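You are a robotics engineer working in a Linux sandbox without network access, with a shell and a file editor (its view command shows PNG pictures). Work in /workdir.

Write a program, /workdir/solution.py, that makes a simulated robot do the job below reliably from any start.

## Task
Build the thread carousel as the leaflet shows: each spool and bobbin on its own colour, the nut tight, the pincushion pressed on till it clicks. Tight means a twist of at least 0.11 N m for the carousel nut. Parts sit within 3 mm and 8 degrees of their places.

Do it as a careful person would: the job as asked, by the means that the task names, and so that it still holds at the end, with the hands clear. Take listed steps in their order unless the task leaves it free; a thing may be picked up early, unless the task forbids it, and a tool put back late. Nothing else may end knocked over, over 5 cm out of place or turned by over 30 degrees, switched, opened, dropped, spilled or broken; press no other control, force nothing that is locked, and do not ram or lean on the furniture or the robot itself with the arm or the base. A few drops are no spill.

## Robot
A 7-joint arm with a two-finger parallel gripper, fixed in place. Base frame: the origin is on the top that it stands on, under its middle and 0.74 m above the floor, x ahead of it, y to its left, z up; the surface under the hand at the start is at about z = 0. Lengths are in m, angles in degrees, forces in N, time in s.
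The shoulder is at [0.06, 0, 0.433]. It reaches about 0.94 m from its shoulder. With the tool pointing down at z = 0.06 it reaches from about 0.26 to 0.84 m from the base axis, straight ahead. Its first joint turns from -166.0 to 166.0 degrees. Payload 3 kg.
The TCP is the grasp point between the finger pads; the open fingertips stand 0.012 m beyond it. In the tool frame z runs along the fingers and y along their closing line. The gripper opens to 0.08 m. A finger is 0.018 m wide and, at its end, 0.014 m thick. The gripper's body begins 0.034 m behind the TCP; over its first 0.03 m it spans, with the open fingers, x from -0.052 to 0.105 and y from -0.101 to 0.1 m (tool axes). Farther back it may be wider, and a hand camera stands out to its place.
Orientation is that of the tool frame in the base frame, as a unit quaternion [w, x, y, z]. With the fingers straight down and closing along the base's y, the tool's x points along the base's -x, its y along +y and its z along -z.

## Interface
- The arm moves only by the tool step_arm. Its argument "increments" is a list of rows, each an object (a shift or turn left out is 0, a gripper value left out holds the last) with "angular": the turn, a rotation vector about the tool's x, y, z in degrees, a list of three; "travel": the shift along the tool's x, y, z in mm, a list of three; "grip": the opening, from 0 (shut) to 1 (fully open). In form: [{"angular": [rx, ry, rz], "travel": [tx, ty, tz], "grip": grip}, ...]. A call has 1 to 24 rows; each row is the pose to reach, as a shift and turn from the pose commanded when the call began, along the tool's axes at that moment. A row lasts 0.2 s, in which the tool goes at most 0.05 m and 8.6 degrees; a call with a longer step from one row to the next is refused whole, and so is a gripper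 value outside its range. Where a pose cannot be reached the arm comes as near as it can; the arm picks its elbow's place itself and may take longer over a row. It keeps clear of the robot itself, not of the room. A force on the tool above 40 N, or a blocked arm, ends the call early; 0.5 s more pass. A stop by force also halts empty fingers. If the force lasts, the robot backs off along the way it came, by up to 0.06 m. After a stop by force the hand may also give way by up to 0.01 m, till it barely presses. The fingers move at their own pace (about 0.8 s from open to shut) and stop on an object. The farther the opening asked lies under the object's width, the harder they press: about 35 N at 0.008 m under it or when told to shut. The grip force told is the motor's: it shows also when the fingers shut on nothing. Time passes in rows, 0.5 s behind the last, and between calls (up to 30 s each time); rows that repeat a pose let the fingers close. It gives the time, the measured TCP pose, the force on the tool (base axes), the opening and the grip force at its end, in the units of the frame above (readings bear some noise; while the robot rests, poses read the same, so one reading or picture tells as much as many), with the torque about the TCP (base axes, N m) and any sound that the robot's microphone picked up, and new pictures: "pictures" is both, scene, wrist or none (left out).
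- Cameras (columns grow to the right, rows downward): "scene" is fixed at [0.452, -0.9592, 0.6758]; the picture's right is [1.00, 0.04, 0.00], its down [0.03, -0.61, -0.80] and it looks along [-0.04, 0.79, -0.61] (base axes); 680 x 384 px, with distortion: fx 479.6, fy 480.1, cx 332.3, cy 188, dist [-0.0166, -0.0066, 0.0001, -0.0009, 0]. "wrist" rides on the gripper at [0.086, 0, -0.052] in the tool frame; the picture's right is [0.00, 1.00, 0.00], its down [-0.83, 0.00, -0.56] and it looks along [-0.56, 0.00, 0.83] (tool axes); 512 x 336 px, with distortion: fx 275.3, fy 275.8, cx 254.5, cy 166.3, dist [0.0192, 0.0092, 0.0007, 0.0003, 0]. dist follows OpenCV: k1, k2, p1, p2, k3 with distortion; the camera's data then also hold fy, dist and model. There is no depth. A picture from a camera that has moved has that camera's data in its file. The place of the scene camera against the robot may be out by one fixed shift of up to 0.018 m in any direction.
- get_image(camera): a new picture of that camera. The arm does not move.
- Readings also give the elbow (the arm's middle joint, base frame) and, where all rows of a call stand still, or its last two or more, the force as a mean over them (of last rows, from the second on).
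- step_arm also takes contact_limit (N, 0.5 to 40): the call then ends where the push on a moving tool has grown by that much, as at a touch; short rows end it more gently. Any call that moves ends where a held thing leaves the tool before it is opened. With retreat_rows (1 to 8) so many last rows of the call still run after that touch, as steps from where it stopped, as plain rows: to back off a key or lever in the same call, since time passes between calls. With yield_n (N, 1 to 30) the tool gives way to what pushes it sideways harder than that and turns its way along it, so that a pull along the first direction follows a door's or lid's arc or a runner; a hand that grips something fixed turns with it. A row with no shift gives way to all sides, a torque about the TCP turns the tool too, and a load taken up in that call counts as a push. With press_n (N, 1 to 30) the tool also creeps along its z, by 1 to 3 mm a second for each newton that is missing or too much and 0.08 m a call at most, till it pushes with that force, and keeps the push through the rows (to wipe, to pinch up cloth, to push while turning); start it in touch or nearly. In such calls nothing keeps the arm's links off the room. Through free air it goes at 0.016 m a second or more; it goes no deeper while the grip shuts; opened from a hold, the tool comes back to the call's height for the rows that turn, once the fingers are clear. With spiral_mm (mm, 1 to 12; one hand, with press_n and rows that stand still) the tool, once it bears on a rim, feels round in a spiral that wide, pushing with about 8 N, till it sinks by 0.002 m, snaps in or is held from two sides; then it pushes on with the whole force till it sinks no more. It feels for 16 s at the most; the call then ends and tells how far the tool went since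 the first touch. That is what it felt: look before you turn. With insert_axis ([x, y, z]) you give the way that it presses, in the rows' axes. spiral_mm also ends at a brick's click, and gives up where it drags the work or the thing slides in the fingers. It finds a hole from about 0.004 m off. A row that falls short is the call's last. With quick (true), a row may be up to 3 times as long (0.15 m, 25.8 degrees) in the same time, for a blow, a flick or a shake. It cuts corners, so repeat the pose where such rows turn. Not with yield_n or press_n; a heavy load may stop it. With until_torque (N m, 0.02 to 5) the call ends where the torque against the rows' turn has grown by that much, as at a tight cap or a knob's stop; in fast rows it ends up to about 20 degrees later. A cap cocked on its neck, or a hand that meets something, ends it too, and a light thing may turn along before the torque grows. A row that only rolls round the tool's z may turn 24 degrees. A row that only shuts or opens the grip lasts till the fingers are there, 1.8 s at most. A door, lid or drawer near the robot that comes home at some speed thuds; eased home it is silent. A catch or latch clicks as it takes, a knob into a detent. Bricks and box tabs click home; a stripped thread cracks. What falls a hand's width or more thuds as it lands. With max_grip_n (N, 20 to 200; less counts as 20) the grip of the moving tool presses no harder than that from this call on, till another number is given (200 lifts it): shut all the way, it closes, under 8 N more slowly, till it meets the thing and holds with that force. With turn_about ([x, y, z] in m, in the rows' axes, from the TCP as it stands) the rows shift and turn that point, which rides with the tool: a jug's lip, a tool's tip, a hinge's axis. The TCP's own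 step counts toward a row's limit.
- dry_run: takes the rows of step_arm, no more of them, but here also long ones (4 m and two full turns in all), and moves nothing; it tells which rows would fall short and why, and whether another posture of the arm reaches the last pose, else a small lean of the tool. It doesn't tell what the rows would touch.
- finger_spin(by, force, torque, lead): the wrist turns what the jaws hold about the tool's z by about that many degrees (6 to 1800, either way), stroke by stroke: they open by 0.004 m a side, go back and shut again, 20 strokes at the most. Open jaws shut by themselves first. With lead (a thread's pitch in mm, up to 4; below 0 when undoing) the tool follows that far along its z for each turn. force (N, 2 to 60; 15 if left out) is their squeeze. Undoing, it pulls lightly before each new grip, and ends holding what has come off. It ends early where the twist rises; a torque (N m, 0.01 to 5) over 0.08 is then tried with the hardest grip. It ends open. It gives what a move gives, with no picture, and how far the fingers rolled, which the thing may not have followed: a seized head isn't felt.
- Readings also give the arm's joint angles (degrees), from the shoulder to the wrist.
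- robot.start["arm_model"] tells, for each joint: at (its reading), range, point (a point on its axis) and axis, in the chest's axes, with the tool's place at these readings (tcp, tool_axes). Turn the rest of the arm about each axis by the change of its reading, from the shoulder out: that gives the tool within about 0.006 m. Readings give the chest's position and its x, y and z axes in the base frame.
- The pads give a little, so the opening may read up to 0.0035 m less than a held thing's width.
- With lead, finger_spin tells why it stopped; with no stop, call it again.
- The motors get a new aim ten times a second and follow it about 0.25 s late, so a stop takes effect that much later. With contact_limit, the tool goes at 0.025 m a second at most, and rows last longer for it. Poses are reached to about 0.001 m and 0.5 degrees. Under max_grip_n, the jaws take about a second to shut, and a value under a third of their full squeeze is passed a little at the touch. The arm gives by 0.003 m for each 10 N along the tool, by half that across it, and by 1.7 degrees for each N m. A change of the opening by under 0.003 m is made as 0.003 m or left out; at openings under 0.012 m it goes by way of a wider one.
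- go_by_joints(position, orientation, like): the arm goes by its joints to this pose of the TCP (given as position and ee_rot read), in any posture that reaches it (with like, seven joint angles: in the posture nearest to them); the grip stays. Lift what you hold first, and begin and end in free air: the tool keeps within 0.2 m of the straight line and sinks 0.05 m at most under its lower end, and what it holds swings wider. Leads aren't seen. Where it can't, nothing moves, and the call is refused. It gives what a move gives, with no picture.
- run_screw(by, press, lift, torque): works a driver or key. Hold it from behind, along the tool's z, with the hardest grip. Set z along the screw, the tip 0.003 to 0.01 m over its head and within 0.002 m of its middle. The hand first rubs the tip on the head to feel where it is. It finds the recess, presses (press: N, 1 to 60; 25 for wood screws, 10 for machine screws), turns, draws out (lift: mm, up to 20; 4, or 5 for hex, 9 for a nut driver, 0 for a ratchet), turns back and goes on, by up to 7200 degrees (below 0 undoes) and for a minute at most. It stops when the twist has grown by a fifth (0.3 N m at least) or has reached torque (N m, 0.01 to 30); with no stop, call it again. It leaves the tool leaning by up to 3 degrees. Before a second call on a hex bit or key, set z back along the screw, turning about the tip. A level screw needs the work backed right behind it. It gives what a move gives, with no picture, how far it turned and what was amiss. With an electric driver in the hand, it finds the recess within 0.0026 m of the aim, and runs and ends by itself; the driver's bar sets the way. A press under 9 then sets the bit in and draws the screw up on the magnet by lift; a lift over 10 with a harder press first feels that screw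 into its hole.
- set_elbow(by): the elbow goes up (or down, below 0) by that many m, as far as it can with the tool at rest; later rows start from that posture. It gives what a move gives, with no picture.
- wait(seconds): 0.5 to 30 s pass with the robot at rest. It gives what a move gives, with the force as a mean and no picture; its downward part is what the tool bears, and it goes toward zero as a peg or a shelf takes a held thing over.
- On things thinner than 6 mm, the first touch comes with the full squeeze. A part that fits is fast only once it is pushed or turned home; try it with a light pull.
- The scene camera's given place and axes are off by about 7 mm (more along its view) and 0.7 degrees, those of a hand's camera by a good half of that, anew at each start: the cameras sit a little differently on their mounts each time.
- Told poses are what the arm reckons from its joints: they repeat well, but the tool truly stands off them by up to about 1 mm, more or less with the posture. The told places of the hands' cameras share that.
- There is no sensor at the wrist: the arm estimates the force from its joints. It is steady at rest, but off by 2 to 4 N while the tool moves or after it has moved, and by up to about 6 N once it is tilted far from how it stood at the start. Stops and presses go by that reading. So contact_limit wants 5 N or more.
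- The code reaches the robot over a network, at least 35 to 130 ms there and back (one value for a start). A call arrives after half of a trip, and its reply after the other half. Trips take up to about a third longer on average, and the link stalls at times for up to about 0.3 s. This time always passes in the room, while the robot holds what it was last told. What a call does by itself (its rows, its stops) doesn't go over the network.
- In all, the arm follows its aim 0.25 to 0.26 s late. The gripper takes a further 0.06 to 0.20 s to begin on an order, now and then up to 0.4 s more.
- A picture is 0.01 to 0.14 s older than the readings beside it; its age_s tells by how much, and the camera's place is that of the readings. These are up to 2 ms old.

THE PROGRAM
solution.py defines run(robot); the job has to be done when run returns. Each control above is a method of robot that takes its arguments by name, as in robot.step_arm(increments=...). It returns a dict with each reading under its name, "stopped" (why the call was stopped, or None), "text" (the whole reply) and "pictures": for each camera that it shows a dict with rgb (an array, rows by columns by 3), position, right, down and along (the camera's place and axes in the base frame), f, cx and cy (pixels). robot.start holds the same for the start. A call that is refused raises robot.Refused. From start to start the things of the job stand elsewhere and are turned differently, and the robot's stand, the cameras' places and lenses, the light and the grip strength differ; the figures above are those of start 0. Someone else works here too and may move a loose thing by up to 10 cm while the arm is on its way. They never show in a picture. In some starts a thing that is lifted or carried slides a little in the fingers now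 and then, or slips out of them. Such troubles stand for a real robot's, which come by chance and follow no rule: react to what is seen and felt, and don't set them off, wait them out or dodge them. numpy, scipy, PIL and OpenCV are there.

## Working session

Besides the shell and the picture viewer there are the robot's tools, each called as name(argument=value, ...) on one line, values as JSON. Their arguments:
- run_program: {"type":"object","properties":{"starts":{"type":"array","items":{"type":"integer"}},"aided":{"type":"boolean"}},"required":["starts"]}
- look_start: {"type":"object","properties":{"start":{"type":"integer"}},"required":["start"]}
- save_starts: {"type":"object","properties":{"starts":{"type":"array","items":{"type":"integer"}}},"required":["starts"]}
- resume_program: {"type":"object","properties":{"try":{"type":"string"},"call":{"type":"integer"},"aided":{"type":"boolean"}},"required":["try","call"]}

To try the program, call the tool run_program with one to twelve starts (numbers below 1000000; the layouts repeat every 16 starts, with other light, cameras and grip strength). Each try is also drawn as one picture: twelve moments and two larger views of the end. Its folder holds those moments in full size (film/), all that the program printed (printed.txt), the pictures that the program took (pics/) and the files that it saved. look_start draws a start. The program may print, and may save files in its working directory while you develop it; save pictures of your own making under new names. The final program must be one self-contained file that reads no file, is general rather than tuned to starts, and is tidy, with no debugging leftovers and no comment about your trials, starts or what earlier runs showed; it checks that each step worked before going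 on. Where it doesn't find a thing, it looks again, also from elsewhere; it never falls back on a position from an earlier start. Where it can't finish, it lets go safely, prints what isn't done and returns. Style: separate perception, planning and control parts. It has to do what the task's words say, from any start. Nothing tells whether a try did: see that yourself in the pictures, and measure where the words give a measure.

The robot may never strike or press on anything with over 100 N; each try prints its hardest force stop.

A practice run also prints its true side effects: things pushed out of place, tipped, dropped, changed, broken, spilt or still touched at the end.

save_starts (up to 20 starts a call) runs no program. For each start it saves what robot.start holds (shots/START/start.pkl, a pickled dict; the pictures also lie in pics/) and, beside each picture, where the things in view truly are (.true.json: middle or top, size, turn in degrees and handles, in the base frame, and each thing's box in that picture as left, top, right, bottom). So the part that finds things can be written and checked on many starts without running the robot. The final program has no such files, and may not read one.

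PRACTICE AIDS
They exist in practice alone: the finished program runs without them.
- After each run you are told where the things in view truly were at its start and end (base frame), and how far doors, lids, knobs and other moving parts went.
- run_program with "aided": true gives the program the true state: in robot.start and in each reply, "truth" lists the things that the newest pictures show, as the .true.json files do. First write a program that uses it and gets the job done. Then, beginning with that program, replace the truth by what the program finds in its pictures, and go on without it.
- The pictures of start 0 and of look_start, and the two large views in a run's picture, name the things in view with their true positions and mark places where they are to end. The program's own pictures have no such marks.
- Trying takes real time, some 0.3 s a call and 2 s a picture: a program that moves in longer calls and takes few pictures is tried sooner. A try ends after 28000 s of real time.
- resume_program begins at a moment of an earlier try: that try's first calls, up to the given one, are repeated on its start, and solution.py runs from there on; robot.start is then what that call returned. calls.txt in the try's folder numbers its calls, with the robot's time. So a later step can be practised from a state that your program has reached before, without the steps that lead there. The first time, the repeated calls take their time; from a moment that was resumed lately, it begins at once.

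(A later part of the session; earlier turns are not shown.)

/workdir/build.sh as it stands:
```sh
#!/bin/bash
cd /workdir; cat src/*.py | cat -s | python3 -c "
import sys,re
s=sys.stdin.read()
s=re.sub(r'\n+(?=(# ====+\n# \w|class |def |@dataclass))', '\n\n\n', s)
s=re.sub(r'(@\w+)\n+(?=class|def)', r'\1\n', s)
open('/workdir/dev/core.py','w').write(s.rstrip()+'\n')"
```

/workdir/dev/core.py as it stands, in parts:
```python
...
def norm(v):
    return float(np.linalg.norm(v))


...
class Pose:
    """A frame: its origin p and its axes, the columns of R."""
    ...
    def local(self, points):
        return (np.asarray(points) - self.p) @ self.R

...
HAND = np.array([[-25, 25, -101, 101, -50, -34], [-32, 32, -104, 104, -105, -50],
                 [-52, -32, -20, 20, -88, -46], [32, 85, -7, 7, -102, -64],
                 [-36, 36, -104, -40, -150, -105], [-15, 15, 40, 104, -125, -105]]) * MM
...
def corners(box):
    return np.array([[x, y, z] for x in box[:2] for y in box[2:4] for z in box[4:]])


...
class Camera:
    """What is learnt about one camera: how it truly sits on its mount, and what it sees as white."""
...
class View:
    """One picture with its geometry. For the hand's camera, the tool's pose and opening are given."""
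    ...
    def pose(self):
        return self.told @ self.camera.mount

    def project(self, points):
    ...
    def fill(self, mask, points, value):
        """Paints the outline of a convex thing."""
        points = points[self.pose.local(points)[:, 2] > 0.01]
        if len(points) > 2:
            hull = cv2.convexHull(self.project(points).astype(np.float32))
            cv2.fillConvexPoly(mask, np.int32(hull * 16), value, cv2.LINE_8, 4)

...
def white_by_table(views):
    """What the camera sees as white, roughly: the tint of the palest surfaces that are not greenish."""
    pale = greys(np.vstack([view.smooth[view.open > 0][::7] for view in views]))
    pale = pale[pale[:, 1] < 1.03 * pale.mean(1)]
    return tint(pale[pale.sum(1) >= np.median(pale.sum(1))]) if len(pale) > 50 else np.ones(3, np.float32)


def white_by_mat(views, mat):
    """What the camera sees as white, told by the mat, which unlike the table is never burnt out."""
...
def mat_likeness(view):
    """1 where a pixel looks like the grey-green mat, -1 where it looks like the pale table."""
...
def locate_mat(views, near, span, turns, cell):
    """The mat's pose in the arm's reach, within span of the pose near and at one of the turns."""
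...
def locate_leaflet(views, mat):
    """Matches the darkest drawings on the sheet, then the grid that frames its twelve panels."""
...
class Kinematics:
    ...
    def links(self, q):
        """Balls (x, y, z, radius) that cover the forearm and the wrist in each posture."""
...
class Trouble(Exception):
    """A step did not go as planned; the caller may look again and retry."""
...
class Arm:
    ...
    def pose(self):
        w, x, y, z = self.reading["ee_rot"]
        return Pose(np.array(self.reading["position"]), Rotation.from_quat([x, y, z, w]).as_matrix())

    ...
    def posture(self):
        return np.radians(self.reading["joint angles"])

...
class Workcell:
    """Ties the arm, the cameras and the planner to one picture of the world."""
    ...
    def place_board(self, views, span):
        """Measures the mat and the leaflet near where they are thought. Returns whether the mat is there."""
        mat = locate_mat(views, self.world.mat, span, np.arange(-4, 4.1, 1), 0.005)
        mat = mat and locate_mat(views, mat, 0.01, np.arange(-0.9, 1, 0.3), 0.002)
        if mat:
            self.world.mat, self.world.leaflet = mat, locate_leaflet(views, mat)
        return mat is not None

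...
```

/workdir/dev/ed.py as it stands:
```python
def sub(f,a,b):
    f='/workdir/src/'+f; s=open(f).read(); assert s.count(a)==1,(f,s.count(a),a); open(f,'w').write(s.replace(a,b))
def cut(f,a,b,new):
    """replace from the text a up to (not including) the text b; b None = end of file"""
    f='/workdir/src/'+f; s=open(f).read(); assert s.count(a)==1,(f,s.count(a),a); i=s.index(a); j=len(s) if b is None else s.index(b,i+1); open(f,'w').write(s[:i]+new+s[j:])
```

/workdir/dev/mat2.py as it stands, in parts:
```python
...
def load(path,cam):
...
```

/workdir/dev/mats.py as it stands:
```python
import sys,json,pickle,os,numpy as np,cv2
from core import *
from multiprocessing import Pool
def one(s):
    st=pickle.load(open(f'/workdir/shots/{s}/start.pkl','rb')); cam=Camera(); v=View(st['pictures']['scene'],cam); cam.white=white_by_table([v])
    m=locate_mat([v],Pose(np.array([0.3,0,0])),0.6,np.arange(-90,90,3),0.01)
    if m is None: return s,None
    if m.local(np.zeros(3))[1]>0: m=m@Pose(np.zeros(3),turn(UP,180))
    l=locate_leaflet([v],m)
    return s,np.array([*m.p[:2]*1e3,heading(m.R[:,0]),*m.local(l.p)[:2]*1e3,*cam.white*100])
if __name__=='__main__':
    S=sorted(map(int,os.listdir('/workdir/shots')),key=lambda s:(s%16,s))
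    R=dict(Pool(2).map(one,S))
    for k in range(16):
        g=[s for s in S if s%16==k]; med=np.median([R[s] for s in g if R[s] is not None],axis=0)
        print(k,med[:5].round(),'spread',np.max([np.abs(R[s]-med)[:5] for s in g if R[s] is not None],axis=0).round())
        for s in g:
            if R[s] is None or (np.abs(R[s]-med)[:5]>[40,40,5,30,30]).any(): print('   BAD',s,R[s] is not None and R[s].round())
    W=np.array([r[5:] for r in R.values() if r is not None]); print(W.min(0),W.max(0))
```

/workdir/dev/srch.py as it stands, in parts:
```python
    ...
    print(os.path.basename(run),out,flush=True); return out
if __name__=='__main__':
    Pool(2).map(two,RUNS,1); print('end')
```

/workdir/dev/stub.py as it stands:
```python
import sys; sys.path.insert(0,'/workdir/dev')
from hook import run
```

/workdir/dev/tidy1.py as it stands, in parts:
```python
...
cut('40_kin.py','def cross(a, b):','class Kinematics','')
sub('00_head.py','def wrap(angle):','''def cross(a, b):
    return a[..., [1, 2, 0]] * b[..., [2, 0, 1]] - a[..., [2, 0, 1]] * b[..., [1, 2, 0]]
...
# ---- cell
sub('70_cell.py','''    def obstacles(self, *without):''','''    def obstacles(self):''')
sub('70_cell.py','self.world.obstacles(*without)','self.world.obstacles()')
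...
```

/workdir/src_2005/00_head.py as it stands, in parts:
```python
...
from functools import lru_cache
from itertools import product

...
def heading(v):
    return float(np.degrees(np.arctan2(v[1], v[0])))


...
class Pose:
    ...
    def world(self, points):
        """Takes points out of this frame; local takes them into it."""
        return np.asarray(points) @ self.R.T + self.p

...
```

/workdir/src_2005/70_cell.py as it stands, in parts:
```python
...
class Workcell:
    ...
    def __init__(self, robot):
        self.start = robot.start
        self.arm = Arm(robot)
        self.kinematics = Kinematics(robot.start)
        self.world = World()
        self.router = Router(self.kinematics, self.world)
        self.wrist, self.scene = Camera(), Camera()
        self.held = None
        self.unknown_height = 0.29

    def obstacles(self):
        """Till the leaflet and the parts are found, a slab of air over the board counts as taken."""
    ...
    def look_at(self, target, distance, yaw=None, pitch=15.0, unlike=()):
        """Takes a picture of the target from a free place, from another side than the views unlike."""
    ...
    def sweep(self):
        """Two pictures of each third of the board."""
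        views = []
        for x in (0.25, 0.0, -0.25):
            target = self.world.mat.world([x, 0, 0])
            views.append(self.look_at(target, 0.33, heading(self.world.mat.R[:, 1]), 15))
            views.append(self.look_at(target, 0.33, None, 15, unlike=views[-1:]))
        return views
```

View /tmp/y.png

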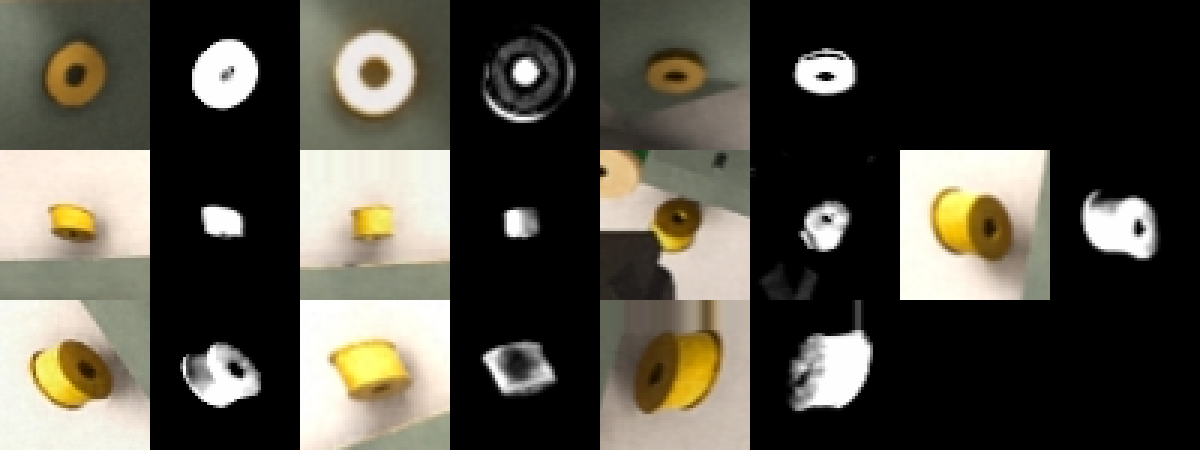

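```bash
cd /workdir/dev && cat > /tmp/e3.py <<'E'
from ed import *
sub('00_head.py','from itertools import product','from itertools import cycle, product')
sub('70_cell.py','''        self.unknown_height = 0.29
''','''        self.unknown_height = 0.29
        self.sweep_sides = cycle((0, 60, -60))
''')
sub('70_cell.py','''        """Two pictures of each third of the board."""
        views = []
''','''        """Two pictures of each third of the board, from another side than the last time."""
        views, yaw = [], heading(self.world.mat.R[:, 1]) + next(self.sweep_sides)
''')
sub('70_cell.py','self.look_at(target, 0.33, heading(self.world.mat.R[:, 1]), 15)','self.look_at(target, 0.33, yaw, 15)')
E
PYTHONPATH=. python3 /tmp/e3.py; sleep 560; wc -l /tmp/srch.txt; grep -v '\[\]' /tmp/srch.txt
```

```text
27 /tmp/srch.txt
037_start2015 [('037_start2015', 'dish', 3.7, np.float64(0.74), np.float64(0.8))]
```

```bash
while ! grep -q '^end' /tmp/srch.txt; do sleep 10; done; wc -l /tmp/srch.txt; grep -v '\[\]' /tmp/srch.txt
```

```text
Still running in the background as job /tmp/bash_jobs.1000/3e682060775e (pid 15761).
```

```bash
wc -l /tmp/srch.txt; grep -v '\[\]' /tmp/srch.txt; cd /workdir && ./build.sh && awk 'length>110' src/*.py; cp -r src src_2110; cp dev/stub.py solution.py
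```

```text
93 /tmp/srch.txt
037_start2015 [('037_start2015', 'dish', 3.7, np.float64(0.74), np.float64(0.8))]
054_start7051 [('054_start7051', 'foot', 9.8, np.float64(0.52), np.float64(0.71))]
end
```

save_starts(starts=[11000,11001,11002,11003,11004,11005,11006,11007,11008,11009,11010,11011,11012,11013,11014,11015,11016,11017,11018,11019])

```text
shots/11000: start.pkl, pics/000_scene.true.json, pics/000_wrist.true.json
shots/11001: start.pkl, pics/000_scene.true.json, pics/000_wrist.true.json
shots/11002: start.pkl, pics/000_scene.true.json, pics/000_wrist.true.json
shots/11003: start.pkl, pics/000_scene.true.json, pics/000_wrist.true.json
shots/11004: start.pkl, pics/000_scene.true.json, pics/000_wrist.true.json
shots/11005: start.pkl, pics/000_scene.true.json, pics/000_wrist.true.json
shots/11006: start.pkl, pics/000_scene.true.json, pics/000_wrist.true.json
shots/11007: start.pkl, pics/000_scene.true.json, pics/000_wrist.true.json
shots/11008: start.pkl, pics/000_scene.true.json, pics/000_wrist.true.json
shots/11009: start.pkl, pics/000_scene.true.json, pics/000_wrist.true.json
shots/11010: start.pkl, pics/000_scene.true.json, pics/000_wrist.true.json
shots/11011: start.pkl, pics/000_scene.true.json, pics/000_wrist.true.json
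shots/11012: start.pkl, pics/000_scene.true.json, pics/000_wrist.true.json
shots/11013: start.pkl, pics/000_scene.true.json, pics/000_wrist.true.json
shots/11014: start.pkl, pics/000_scene.true.json, pics/000_wrist.true.json
shots/11015: start.pkl, pics/000_scene.true.json, pics/000_wrist.true.json
shots/11016: start.pkl, pics/000_scene.true.json, pics/000_wrist.true.json
shots/11017: start.pkl, pics/000_scene.true.json, pics/000_wrist.true.json
shots/11018: start.pkl, pics/000_scene.true.json, pics/000_wrist.true.json
shots/11019: start.pkl, pics/000_scene.true.json, pics/000_wrist.true.json
```

save_starts(starts=[11020,11021,11022,11023,11024,11025,11026,11027,11028,11029,11030,11031,11032,11033,11034,11035,11036,11037,11038,11039])

```text
shots/11020: start.pkl, pics/000_scene.true.json, pics/000_wrist.true.json
shots/11021: start.pkl, pics/000_scene.true.json, pics/000_wrist.true.json
shots/11022: start.pkl, pics/000_scene.true.json, pics/000_wrist.true.json
shots/11023: start.pkl, pics/000_scene.true.json, pics/000_wrist.true.json
shots/11024: start.pkl, pics/000_scene.true.json, pics/000_wrist.true.json
shots/11025: start.pkl, pics/000_scene.true.json, pics/000_wrist.true.json
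shots/11026: start.pkl, pics/000_scene.true.json, pics/000_wrist.true.json
shots/11027: start.pkl, pics/000_scene.true.json, pics/000_wrist.true.json
shots/11028: start.pkl, pics/000_scene.true.json, pics/000_wrist.true.json
shots/11029: start.pkl, pics/000_scene.true.json, pics/000_wrist.true.json
shots/11030: start.pkl, pics/000_scene.true.json, pics/000_wrist.true.json
shots/11031: start.pkl, pics/000_scene.true.json, pics/000_wrist.true.json
shots/11032: start.pkl, pics/000_scene.true.json, pics/000_wrist.true.json
shots/11033: start.pkl, pics/000_scene.true.json, pics/000_wrist.true.json
shots/11034: start.pkl, pics/000_scene.true.json, pics/000_wrist.true.json
shots/11035: start.pkl, pics/000_scene.true.json, pics/000_wrist.true.json
shots/11036: start.pkl, pics/000_scene.true.json, pics/000_wrist.true.json
shots/11037: start.pkl, pics/000_scene.true.json, pics/000_wrist.true.json
shots/11038: start.pkl, pics/000_scene.true.json, pics/000_wrist.true.json
shots/11039: start.pkl, pics/000_scene.true.json, pics/000_wrist.true.json
```

save_starts(starts=[11040,11041,11042,11043,11044,11045,11046,11047,11048,11049,11050,11051,11052,11053,11054,11055,11056,11057,11058,11059])

```text
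shots/11040: start.pkl, pics/000_scene.true.json, pics/000_wrist.true.json
shots/11041: start.pkl, pics/000_scene.true.json, pics/000_wrist.true.json
shots/11042: start.pkl, pics/000_scene.true.json, pics/000_wrist.true.json
shots/11043: start.pkl, pics/000_scene.true.json, pics/000_wrist.true.json
shots/11044: start.pkl, pics/000_scene.true.json, pics/000_wrist.true.json
shots/11045: start.pkl, pics/000_scene.true.json, pics/000_wrist.true.json
shots/11046: start.pkl, pics/000_scene.true.json, pics/000_wrist.true.json
shots/11047: start.pkl, pics/000_scene.true.json, pics/000_wrist.true.json
shots/11048: start.pkl, pics/000_scene.true.json, pics/000_wrist.true.json
shots/11049: start.pkl, pics/000_scene.true.json, pics/000_wrist.true.json
shots/11050: start.pkl, pics/000_scene.true.json, pics/000_wrist.true.json
shots/11051: start.pkl, pics/000_scene.true.json, pics/000_wrist.true.json
shots/11052: start.pkl, pics/000_scene.true.json, pics/000_wrist.true.json
shots/11053: start.pkl, pics/000_scene.true.json, pics/000_wrist.true.json
shots/11054: start.pkl, pics/000_scene.true.json, pics/000_wrist.true.json
shots/11055: start.pkl, pics/000_scene.true.json, pics/000_wrist.true.json
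shots/11056: start.pkl, pics/000_scene.true.json, pics/000_wrist.true.json
shots/11057: start.pkl, pics/000_scene.true.json, pics/000_wrist.true.json
shots/11058: start.pkl, pics/000_scene.true.json, pics/000_wrist.true.json
shots/11059: start.pkl, pics/000_scene.true.json, pics/000_wrist.true.json
```

save_starts(starts=[11060,11061,11062,11063,11064,11065,11066,11067,11068,11069,11070,11071,11072,11073,11074,11075,11076,11077,11078,11079])

```text
shots/11060: start.pkl, pics/000_scene.true.json, pics/000_wrist.true.json
shots/11061: start.pkl, pics/000_scene.true.json, pics/000_wrist.true.json
shots/11062: start.pkl, pics/000_scene.true.json, pics/000_wrist.true.json
shots/11063: start.pkl, pics/000_scene.true.json, pics/000_wrist.true.json
shots/11064: start.pkl, pics/000_scene.true.json, pics/000_wrist.true.json
shots/11065: start.pkl, pics/000_scene.true.json, pics/000_wrist.true.json
shots/11066: start.pkl, pics/000_scene.true.json, pics/000_wrist.true.json
shots/11067: start.pkl, pics/000_scene.true.json, pics/000_wrist.true.json
shots/11068: start.pkl, pics/000_scene.true.json, pics/000_wrist.true.json
shots/11069: start.pkl, pics/000_scene.true.json, pics/000_wrist.true.json
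shots/11070: start.pkl, pics/000_scene.true.json, pics/000_wrist.true.json
shots/11071: start.pkl, pics/000_scene.true.json, pics/000_wrist.true.json
shots/11072: start.pkl, pics/000_scene.true.json, pics/000_wrist.true.json
shots/11073: start.pkl, pics/000_scene.true.json, pics/000_wrist.true.json
shots/11074: start.pkl, pics/000_scene.true.json, pics/000_wrist.true.json
shots/11075: start.pkl, pics/000_scene.true.json, pics/000_wrist.true.json
shots/11076: start.pkl, pics/000_scene.true.json, pics/000_wrist.true.json
shots/11077: start.pkl, pics/000_scene.true.json, pics/000_wrist.true.json
shots/11078: start.pkl, pics/000_scene.true.json, pics/000_wrist.true.json
shots/11079: start.pkl, pics/000_scene.true.json, pics/000_wrist.true.json
```

save_starts(starts=[11080,11081,11082,11083,11084,11085,11086,11087,11088,11089,11090,11091,11092,11093,11094,11095,11096,11097,11098,11099])

```text
shots/11080: start.pkl, pics/000_scene.true.json, pics/000_wrist.true.json
shots/11081: start.pkl, pics/000_scene.true.json, pics/000_wrist.true.json
shots/11082: start.pkl, pics/000_scene.true.json, pics/000_wrist.true.json
shots/11083: start.pkl, pics/000_scene.true.json, pics/000_wrist.true.json
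shots/11084: start.pkl, pics/000_scene.true.json, pics/000_wrist.true.json
shots/11085: start.pkl, pics/000_scene.true.json, pics/000_wrist.true.json
shots/11086: start.pkl, pics/000_scene.true.json, pics/000_wrist.true.json
shots/11087: start.pkl, pics/000_scene.true.json, pics/000_wrist.true.json
shots/11088: start.pkl, pics/000_scene.true.json, pics/000_wrist.true.json
shots/11089: start.pkl, pics/000_scene.true.json, pics/000_wrist.true.json
shots/11090: start.pkl, pics/000_scene.true.json, pics/000_wrist.true.json
shots/11091: start.pkl, pics/000_scene.true.json, pics/000_wrist.true.json
shots/11092: start.pkl, pics/000_scene.true.json, pics/000_wrist.true.json
shots/11093: start.pkl, pics/000_scene.true.json, pics/000_wrist.true.json
shots/11094: start.pkl, pics/000_scene.true.json, pics/000_wrist.true.json
shots/11095: start.pkl, pics/000_scene.true.json, pics/000_wrist.true.json
shots/11096: start.pkl, pics/000_scene.true.json, pics/000_wrist.true.json
shots/11097: start.pkl, pics/000_scene.true.json, pics/000_wrist.true.json
shots/11098: start.pkl, pics/000_scene.true.json, pics/000_wrist.true.json
shots/11099: start.pkl, pics/000_scene.true.json, pics/000_wrist.true.json
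```

save_starts(starts=[11100,11101,11102,11103,11104,11105,11106,11107,11108,11109,11110,11111,11112,11113,11114,11115,11116,11117,11118,11119])

```text
shots/11100: start.pkl, pics/000_scene.true.json, pics/000_wrist.true.json
shots/11101: start.pkl, pics/000_scene.true.json, pics/000_wrist.true.json
shots/11102: start.pkl, pics/000_scene.true.json, pics/000_wrist.true.json
shots/11103: start.pkl, pics/000_scene.true.json, pics/000_wrist.true.json
shots/11104: start.pkl, pics/000_scene.true.json, pics/000_wrist.true.json
shots/11105: start.pkl, pics/000_scene.true.json, pics/000_wrist.true.json
shots/11106: start.pkl, pics/000_scene.true.json, pics/000_wrist.true.json
shots/11107: start.pkl, pics/000_scene.true.json, pics/000_wrist.true.json
shots/11108: start.pkl, pics/000_scene.true.json, pics/000_wrist.true.json
shots/11109: start.pkl, pics/000_scene.true.json, pics/000_wrist.true.json
shots/11110: start.pkl, pics/000_scene.true.json, pics/000_wrist.true.json
shots/11111: start.pkl, pics/000_scene.true.json, pics/000_wrist.true.json
shots/11112: start.pkl, pics/000_scene.true.json, pics/000_wrist.true.json
shots/11113: start.pkl, pics/000_scene.true.json, pics/000_wrist.true.json
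shots/11114: start.pkl, pics/000_scene.true.json, pics/000_wrist.true.json
shots/11115: start.pkl, pics/000_scene.true.json, pics/000_wrist.true.json
shots/11116: start.pkl, pics/000_scene.true.json, pics/000_wrist.true.json
shots/11117: start.pkl, pics/000_scene.true.json, pics/000_wrist.true.json
shots/11118: start.pkl, pics/000_scene.true.json, pics/000_wrist.true.json
shots/11119: start.pkl, pics/000_scene.true.json, pics/000_wrist.true.json
```

```bash
cd /workdir/dev && python3 mats.py | grep -E "BAD|^\[" ; cat > expo2.py <<'E'
import pickle,os,glob,numpy as np,cv2
from core import *
ran={int(r.split('start')[1]) for r in glob.glob('/workdir/runs/0[3-9]*start*')}
R=[]
for s in sorted(map(int,os.listdir('/workdir/shots'))):
    p=pickle.load(open(f'/workdir/shots/{s}/start.pkl','rb'))['pictures']; w=np.asarray(p['wrist']['rgb']).astype(np.float32)/255
    v=View(p['wrist'],Camera()); t=white_by_table([v]); g=w.mean(2)
    noise=np.median(np.abs(g-cv2.GaussianBlur(g,(0,0),1.5))[(g>0.2)&(g<0.9)])*255
    f=g[230:,60:200]; sharp=np.percentile(np.abs(cv2.Sobel(f,cv2.CV_32F,1,0,scale=1/8)),99.7)/(np.percentile(f,90)-np.percentile(f,3)+1e-3)
    R.append((s,s%16,s in ran,(w[:230].min(2)>0.95).mean(),np.median(w[:230]),t[0]/t[2],t[1],noise,sharp))
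R=np.array(R)
for k in (4,):
    for l in range(16): R[R[:,1]==l,k]/=np.median(R[R[:,1]==l,k])
for k,n,sg in ((3,'burnt',-1),(4,'bright',-1),(4,'dark',1),(5,'warm',-1),(5,'cold',1),(6,'green',-1),(6,'magenta',1),(7,'noisy',-1),(8,'blurry',1),(8,'sharp',-1)):
    print('%-8s'%n,' '.join('%d%s:%.2f'%(r[0],'*'*int(r[2]),r[k]) for r in R[np.argsort(sg*R[:,k])[:8]]))
E
python3 expo2.py
```

```text
   BAD 11072 [ 491. -219.  -45.  -49.  203.  109.   99.   93.]
   BAD 11104 [ 477. -177.  -45.  -41.  173.  110.  101.   89.]
   BAD 3046 [480. 220.   0. -90. 166. 106.  99.  95.]
   BAD 2007 [490. 290.   0.  -1. 204. 108. 100.  92.]
   BAD 11033 [ 672.  160.    3. -104.  205.  106.  101.   93.]
   BAD 10 [500. 260.   0. -21. 187. 107. 100.  93.]
   BAD 11 [290. 400. -90.  33. 198. 108.  98.  93.]
   BAD 1035 [280. 340. -90. -76. 210. 107. 100.  93.]
   BAD 11003 [243. 318. -96.  21. 258. 110.  98.  92.]
   BAD 1022 [ 530.  300.    0. -102.  194.  111.   99.   90.]
[96.08560944 97.72980499 86.64974976] [115.62447357 101.85411072 102.37070465]
burnt    11010:0.52 15*:0.33 5*:0.30 11055:0.28 11048:0.28 11023:0.23 11022:0.18 14*:0.16
bright   11010:1.50 1033:1.47 15*:1.45 11053:1.34 1028:1.34 1008:1.34 5*:1.34 3027:1.32
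dark     6:0.64 3044:0.65 1083:0.68 1051:0.71 11*:0.72 1035:0.72 3000:0.73 1041:0.73
warm     1039:1.37 1091:1.37 10000:1.34 11040:1.33 1081:1.31 11053:1.31 1037:1.29 10018:1.28
cold     3012:0.79 1051:0.92 11046:0.99 1083:1.00 3000:1.01 1054:1.01 1064:1.01 1073:1.02
green    11105:1.03 3019:1.02 48:1.02 1094:1.02 3040:1.02 3012:1.02 1020:1.02 1058:1.02
magenta  11040:0.97 11088:0.97 3032:0.98 1092:0.98 11035:0.98 11112:0.98 1087:0.98 1002:0.98
noisy    11062:2.15 11006:2.10 11023:2.08 1075:2.04 3015:1.94 1090:1.93 8:1.93 1020:1.91
blurry   3052:0.19 3018:0.19 3015:0.19 11097:0.22 1036:0.22 9:0.23 1069:0.23 11119:0.23
sharp    1013:0.52 1043:0.48 11095:0.48 11091:0.47 3058:0.47 11019:0.47 11051:0.47 3027:0.47
```

```bash
cd /workdir/dev && cat ../solution.py | head -3; cat > mat5.py <<'E'
import sys,pickle
from core import *
rows=[]
for s in sys.argv[1:]:
    st=pickle.load(open(f'/workdir/shots/{s}/start.pkl','rb')); cam=Camera(); v=View(st['pictures']['scene'],cam); cam.white=white_by_table([v])
    m=locate_mat([v],Pose(np.array([0.3,0,0])),0.6,np.arange(-90,90,3),0.01)
    im=v.rgb.copy(); l=np.dstack([((mat_likeness(v)+1)*127).astype(np.uint8)]*3)
    q=np.int32(v.project(m.world(np.array([[-.35,-.15,0],[.35,-.15,0],[.35,.15,0],[-.35,.15,0]]))))
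    for i in (im,l): cv2.polylines(i,[q],True,(255,0,0),1)
    print(s,cam.white,white_by_mat([v],m),m.p,heading(m.R[:,0]))
    rows.append(np.hstack([im,l]))
cv2.imwrite('/tmp/m.png',np.vstack(rows)[...,::-1])
E
python3 mat5.py 11033 11003 11072
```

```text
import sys; sys.path.insert(0,'/workdir/dev')
from hook import run
11033 [1.0605505  1.0104676  0.93013436] [1.055092  1.0145639 0.9330418] [0.67215219 0.1596958  0.        ] 2.9999999999969997
11003 [1.0963964 0.9809253 0.9218761] [1.1091987 0.983222  0.9089928] [0.24289685 0.31770935 0.        ] 83.999999999916
11072 [1.0876088  0.9871366  0.92595154] [1.1069227 0.9868459 0.9078314] [ 0.49091883 -0.2192031   0.        ] -44.999999999954994
```

View /tmp/m.png

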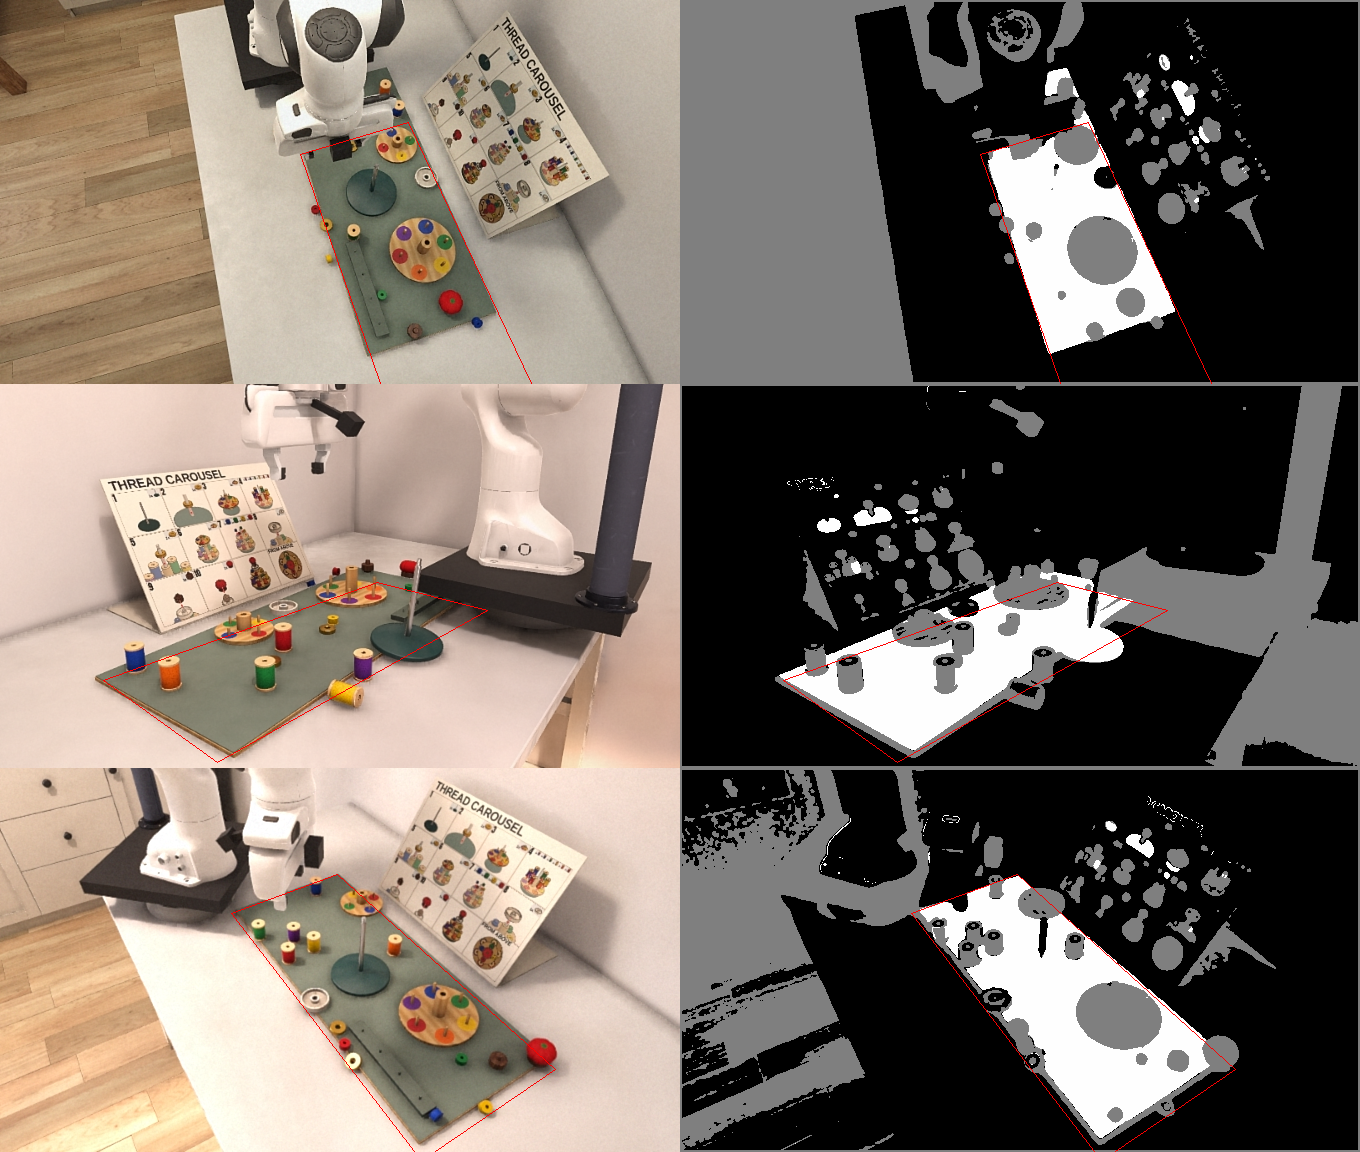

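```bash
cd /workdir && sed -n 178,215p src/10_shapes.py; grep -n "def \|^class " src/40_kin.py; sed -n '/def balls/,/^    def [a-z]*(/p' src/40_kin.py; sed -n '/def glimpse_mat/,/def calibrate/p' src/70_cell.py; grep -n "def hand_cells" -A22 src/45_world.py
```

```text
LEAFLET_PLACE = np.array([-15, 203, 2]) * MM

# The robot: its plate and trunk in the base frame, the hand in the tool frame.
ROBOT_BODY = np.array([[-200, 146, -132, 216, 67, 101], [-110, 145, -95, 95, 100, 520],
                       [-115, 115, -115, 115, 0, 67]]) * MM
HAND = np.array([[-25, 25, -101, 101, -50, -34], [-32, 32, -104, 104, -105, -50],
                 [-52, -32, -20, 20, -88, -46], [32, 85, -7, 7, -102, -64],
                 [-36, 36, -104, -40, -150, -105], [-15, 15, 40, 104, -125, -105]]) * MM
FINGER = np.array([[-9, 9, 0, 14, -9, 12], [-10.5, 10.5, 3, 22, -22, -9],
                   [-10.5, 10.5, 0, 28, -34, -22]]) * MM
CAMERA = Pose(np.array([86.3, 0, -52]) * MM,
              np.array([[0, -0.8264, -0.5631], [1, 0, 0], [0, -0.5631, 0.8264]]))
CAMERA_CASE = np.array([-16, 16, -14, 14, -27, 0]) * MM
FULL_OPENING = 0.08
HAND_BERTH = 3 * MM


def finger_boxes(opening):
    """Both fingers in the tool frame."""
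    right = FINGER + np.array([0, 0, 1, 1, 0, 0]) * opening / 2
    return np.vstack([right, right[:, [0, 1, 3, 2, 4, 5]] * [1, 1, -1, -1, 1, 1]])


def corners(box):
    return np.array([[x, y, z] for x in box[:2] for y in box[2:4] for z in box[4:]])

6:class Kinematics:
12:    def __init__(self, start):
22:    def forward(self, q):
35:    def converge(self, q, p, R, liked=None, steps=30):
61:    def solve(self, poses):
78:    def follow(self, q, poses):
89:    def links(self, q):
    def glimpse_mat(self):
        """The mat's rough pose from the fixed camera or else from the hand's, and the views that show it."""
        for look in (lambda: [View(self.start["pictures"]["scene"], self.scene)], self.look_round):
            views = look()
            self.scene.white = self.wrist.white = white_by_table(views)
            mat = locate_mat(views, Pose(np.array([0.3, 0, 0])), 0.6, np.arange(-90, 90, 3), 0.01)
            if mat:
                faces_robot = mat.local(np.zeros(3))[1] < 0
                return mat @ Pose(np.zeros(3), turn(UP, 0 if faces_robot else 180)), views
        raise Trouble("the mat is not in sight")

    def rise_clear(self):
        """Goes straight up over all that may stand on the board, then away from the wall behind it."""
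        here, mat = self.arm.told, self.world.mat
        rise, retreat = 0.34 - here.p[2], mat.local(here.p)[1] - 0.22
        for far, direction in ((rise, UP), (retreat, -mat.R[:, 1])):
            if far > 0:
                self.arm.move(self.arm.told.moved(far * direction))

    def find_board(self):
        """The mat and the leaflet: first roughly, then closely from above."""
        mat, views = self.glimpse_mat()
        self.world.mat, self.world.leaflet = mat, locate_leaflet(views, mat)
        self.rise_clear()
        views = []
        for side in (0, 60, -60):
            yaw = heading(mat.R[:, 1]) + side
            views += [self.look_at(mat.world([x, 0.02, 0]), 0.48, yaw, 15) for x in (-0.15, 0.15)]
            self.wrist.white = white_by_mat(views, mat)
            if self.place_board(views, 0.12):
                self.unknown_height = 0.19
                return views
        raise Trouble("the hand's camera does not see the mat")

    def place_board(self, views, span):
        """Measures the mat and the leaflet near where they are thought. Returns whether the mat is there."""
        mat = locate_mat(views, self.world.mat, span, np.arange(-4, 4.1, 1), 0.005)
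        mat = mat and locate_mat(views, mat, 0.01, np.arange(-0.9, 1, 0.3), 0.002)
        if mat:
            self.world.mat, self.world.leaflet = mat, locate_leaflet(views, mat)
        return mat is not None

    def calibrate(self, tier, views):
233:def hand_cells(opening, hold=None, berth=HAND_BERTH):
234-    """The hand with its fingers this far apart, and the part that it holds, with room for that to slide."""
235-    bunches = hand_bunches(round(opening, 4), berth)
236-    for fall in (0.0, 0.015) if hold else ():
237-        bunches = bunches + Cells.of_part(hold.shape, hold.pose.moved(-fall * hold.up))
238-    return Cells(bunches)
239-
240-
241-def line(start, end, step=0.008, degrees=6.0):
242-    """Poses along the straight way from start to end, without the start."""
243-    spin = np.degrees(norm(rotation_vector(start.R.T @ end.R)))
244-    count = max(1, int(np.ceil(max(norm(end.p - start.p) / step, spin / degrees))))
245-    return [start.toward(end, (k + 1) / count) for k in range(count)]
246-
247-
248-class Router:
249-    """Finds ways through free air, as postures that the joints pass through in straight lines."""
250-
251-    BERTH = 0.015
252-
253-    def __init__(self, kinematics, world):
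254-        self.kinematics, self.world = kinematics, world
255-
```

```bash
cd /workdir && sed -n 86,108p src/40_kin.py; grep -n "posture" src/60_ctrl.py | head -5
```

```text
            postures.append(q)
        return np.array(postures)

    def links(self, q):
        """Balls (x, y, z, radius) that cover the forearm and the wrist in each posture."""
        points, axes, at, frame = self.forward(q)
        elbow, wrist, along, side = points[:, 3], points[:, 4], axes[:, 4], axes[:, 5]
        balls = [(elbow, 0.09)] + [(wrist - back * along, 0.066) for back in (0.07, 0.14, 0.21, 0.28)]
        balls += [(wrist - back * along + offset * side, 0.05)
                  for back in (0.07, 0.14) for offset in (-0.06, 0.06)]
        balls += [(wrist + offset * side, 0.062) for offset in (-0.06, 0, 0.06)]
        balls += [(at - back * frame[:, :, 2], 0.052) for back in (0.14, 0.18, 0.22, 0.26)]
        return np.stack([np.column_stack([c, np.full(len(c), r)]) for c, r in balls], 1)

39:    def posture(self):
104:    def go_by_joints(self, pose, posture):
107:                            like=np.degrees(posture).tolist())
```

```bash
cd /workdir/dev && cat > /tmp/e4.py <<'E'
from ed import *
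sub('70_cell.py','''    def glimpse_mat(self):''','''    def look_on(self):
        """The fixed camera's first view, less the hand and the forearm, which are as pale as the table."""
        view = View(self.start["pictures"]["scene"], self.scene)
        for box in HAND:
            view.fill(view.open, self.arm.pose.world(corners(box)), 0)
        for *centre, radius in self.kinematics.links(self.arm.posture[None])[0]:
            view.fill(view.open, centre + corners(0.7 * radius * np.array([-1, 1] * 3)), 0)
        return [view]

    def glimpse_mat(self):''')
sub('70_cell.py','''(lambda: [View(self.start["pictures"]["scene"], self.scene)], self.look_round)''','(self.look_on, self.look_round)')
cut('70_cell.py','        for side in (0, 60, -60):\n            yaw = heading(mat.R','        raise Trouble("the hand\'s camera','''        for side in (0, 60, -60):
            aim = self.world.mat
            yaw = heading(aim.R[:, 1]) + side
            views += [self.look_at(aim.world([x, 0.02, 0]), 0.48, yaw, 15) for x in (-0.15, 0.15)]
            self.wrist.white = white_by_mat(views, aim)
            if self.place_board(views, 0.2) and norm(self.world.mat.p - aim.p) < 0.08:
                self.unknown_height = 0.19
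                return views
''')
sub('70_cell.py','np.arange(-4, 4.1, 1), 0.005','np.arange(-12, 12.1, 1), 0.005')
E
PYTHONPATH=. python3 /tmp/e4.py && cd .. && ./build.sh && awk 'length>110' src/*.py; cd dev; cat > mats.py <<'E'
import sys,json,pickle,os,numpy as np,cv2
from core import *
from multiprocessing import Pool
class R0:
    Refused=Exception
    def __init__(s,st): s.start=st
def one(s):
    st=pickle.load(open(f'/workdir/shots/{s}/start.pkl','rb')); c=Workcell(R0(st))
    try: m,V=c.glimpse_mat()
    except Exception as e: print(s,repr(e)); return s,None
    l=locate_leaflet(V,m)
    return s,np.array([*m.p[:2]*1e3,heading(m.R[:,0]),*m.local(l.p)[:2]*1e3,*c.scene.white*100])
if __name__=='__main__':
    S=sorted(map(int,os.listdir('/workdir/shots')),key=lambda s:(s%16,s))
    R=dict(Pool(2).map(one,S)); print(len(S))
    for k in range(16):
        g=[s for s in S if s%16==k]; med=np.median([R[s] for s in g if R[s] is not None],axis=0)
        print(k,med[:5].round(),'spread',np.max([np.abs(R[s]-med)[:5] for s in g if R[s] is not None],axis=0).round())
        for s in g:
            if R[s] is None or (np.abs(R[s]-med)[:5]>[45,45,5,40,40]).any(): print('   BAD',s,R[s] is not None and R[s].round())
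E
python3 mats.py
```

```text
317
0 [ 484. -177.  -45.  -37.  204.] spread [28. 35.  0. 12. 10.]
1 [551. 184.   3.  45. 184.] spread [29. 36.  3. 17.  9.]
2 [ 477. -170.  -45.  -22.  205.] spread [21. 28.  0. 11.  6.]
3 [ 477. -237.  -45.  -72.  214.] spread [28. 32.  0. 10. 18.]
4 [ 441. -276.  -45.    1.  214.] spread [21. 28.  3. 12. 18.]
5 [510. 230.   0.  62. 203.] spread [20. 20.  0. 10. 10.]
6 [ 455.  270.    0. -100.  188.] spread [35. 50.  0. 11. 22.]
   BAD 3046 [480. 220.   0. -90. 166. 106.  99.  95.]
7 [450. 270.   0.  -1. 208.] spread [40. 20.  0.  8.  9.]
8 [540. 260.   0. -47. 206.] spread [40. 40.  3. 17.  6.]
9 [483. 125.   3. -19. 207.] spread [27. 34.  3. 39. 15.]
10 [455. 265.   0. -12. 189.] spread [45. 35.  0. 14. 10.]
   BAD 10 [500. 260.   0. -21. 187. 107. 100.  93.]
11 [280. 340. -90.  21. 205.] spread [40. 60.  6. 12. 53.]
   BAD 11 [290. 400. -90.  33. 198. 108.  98.  93.]
   BAD 11003 [243. 318. -96.  21. 258. 110.  98.  92.]
12 [465. 270.   0.  -4. 204.] spread [35. 30.  0. 19. 22.]
13 [500. 220.   0.   9. 193.] spread [40. 20.  0.  8.  8.]
14 [480. 290.   0. -55. 194.] spread [50. 30.  0. 47.  8.]
   BAD 1022 [ 530.  300.    0. -102.  194.  111.   99.   90.]
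15 [455. 275.   0. -82. 212.] spread [25. 25.  0.  6. 12.]
```

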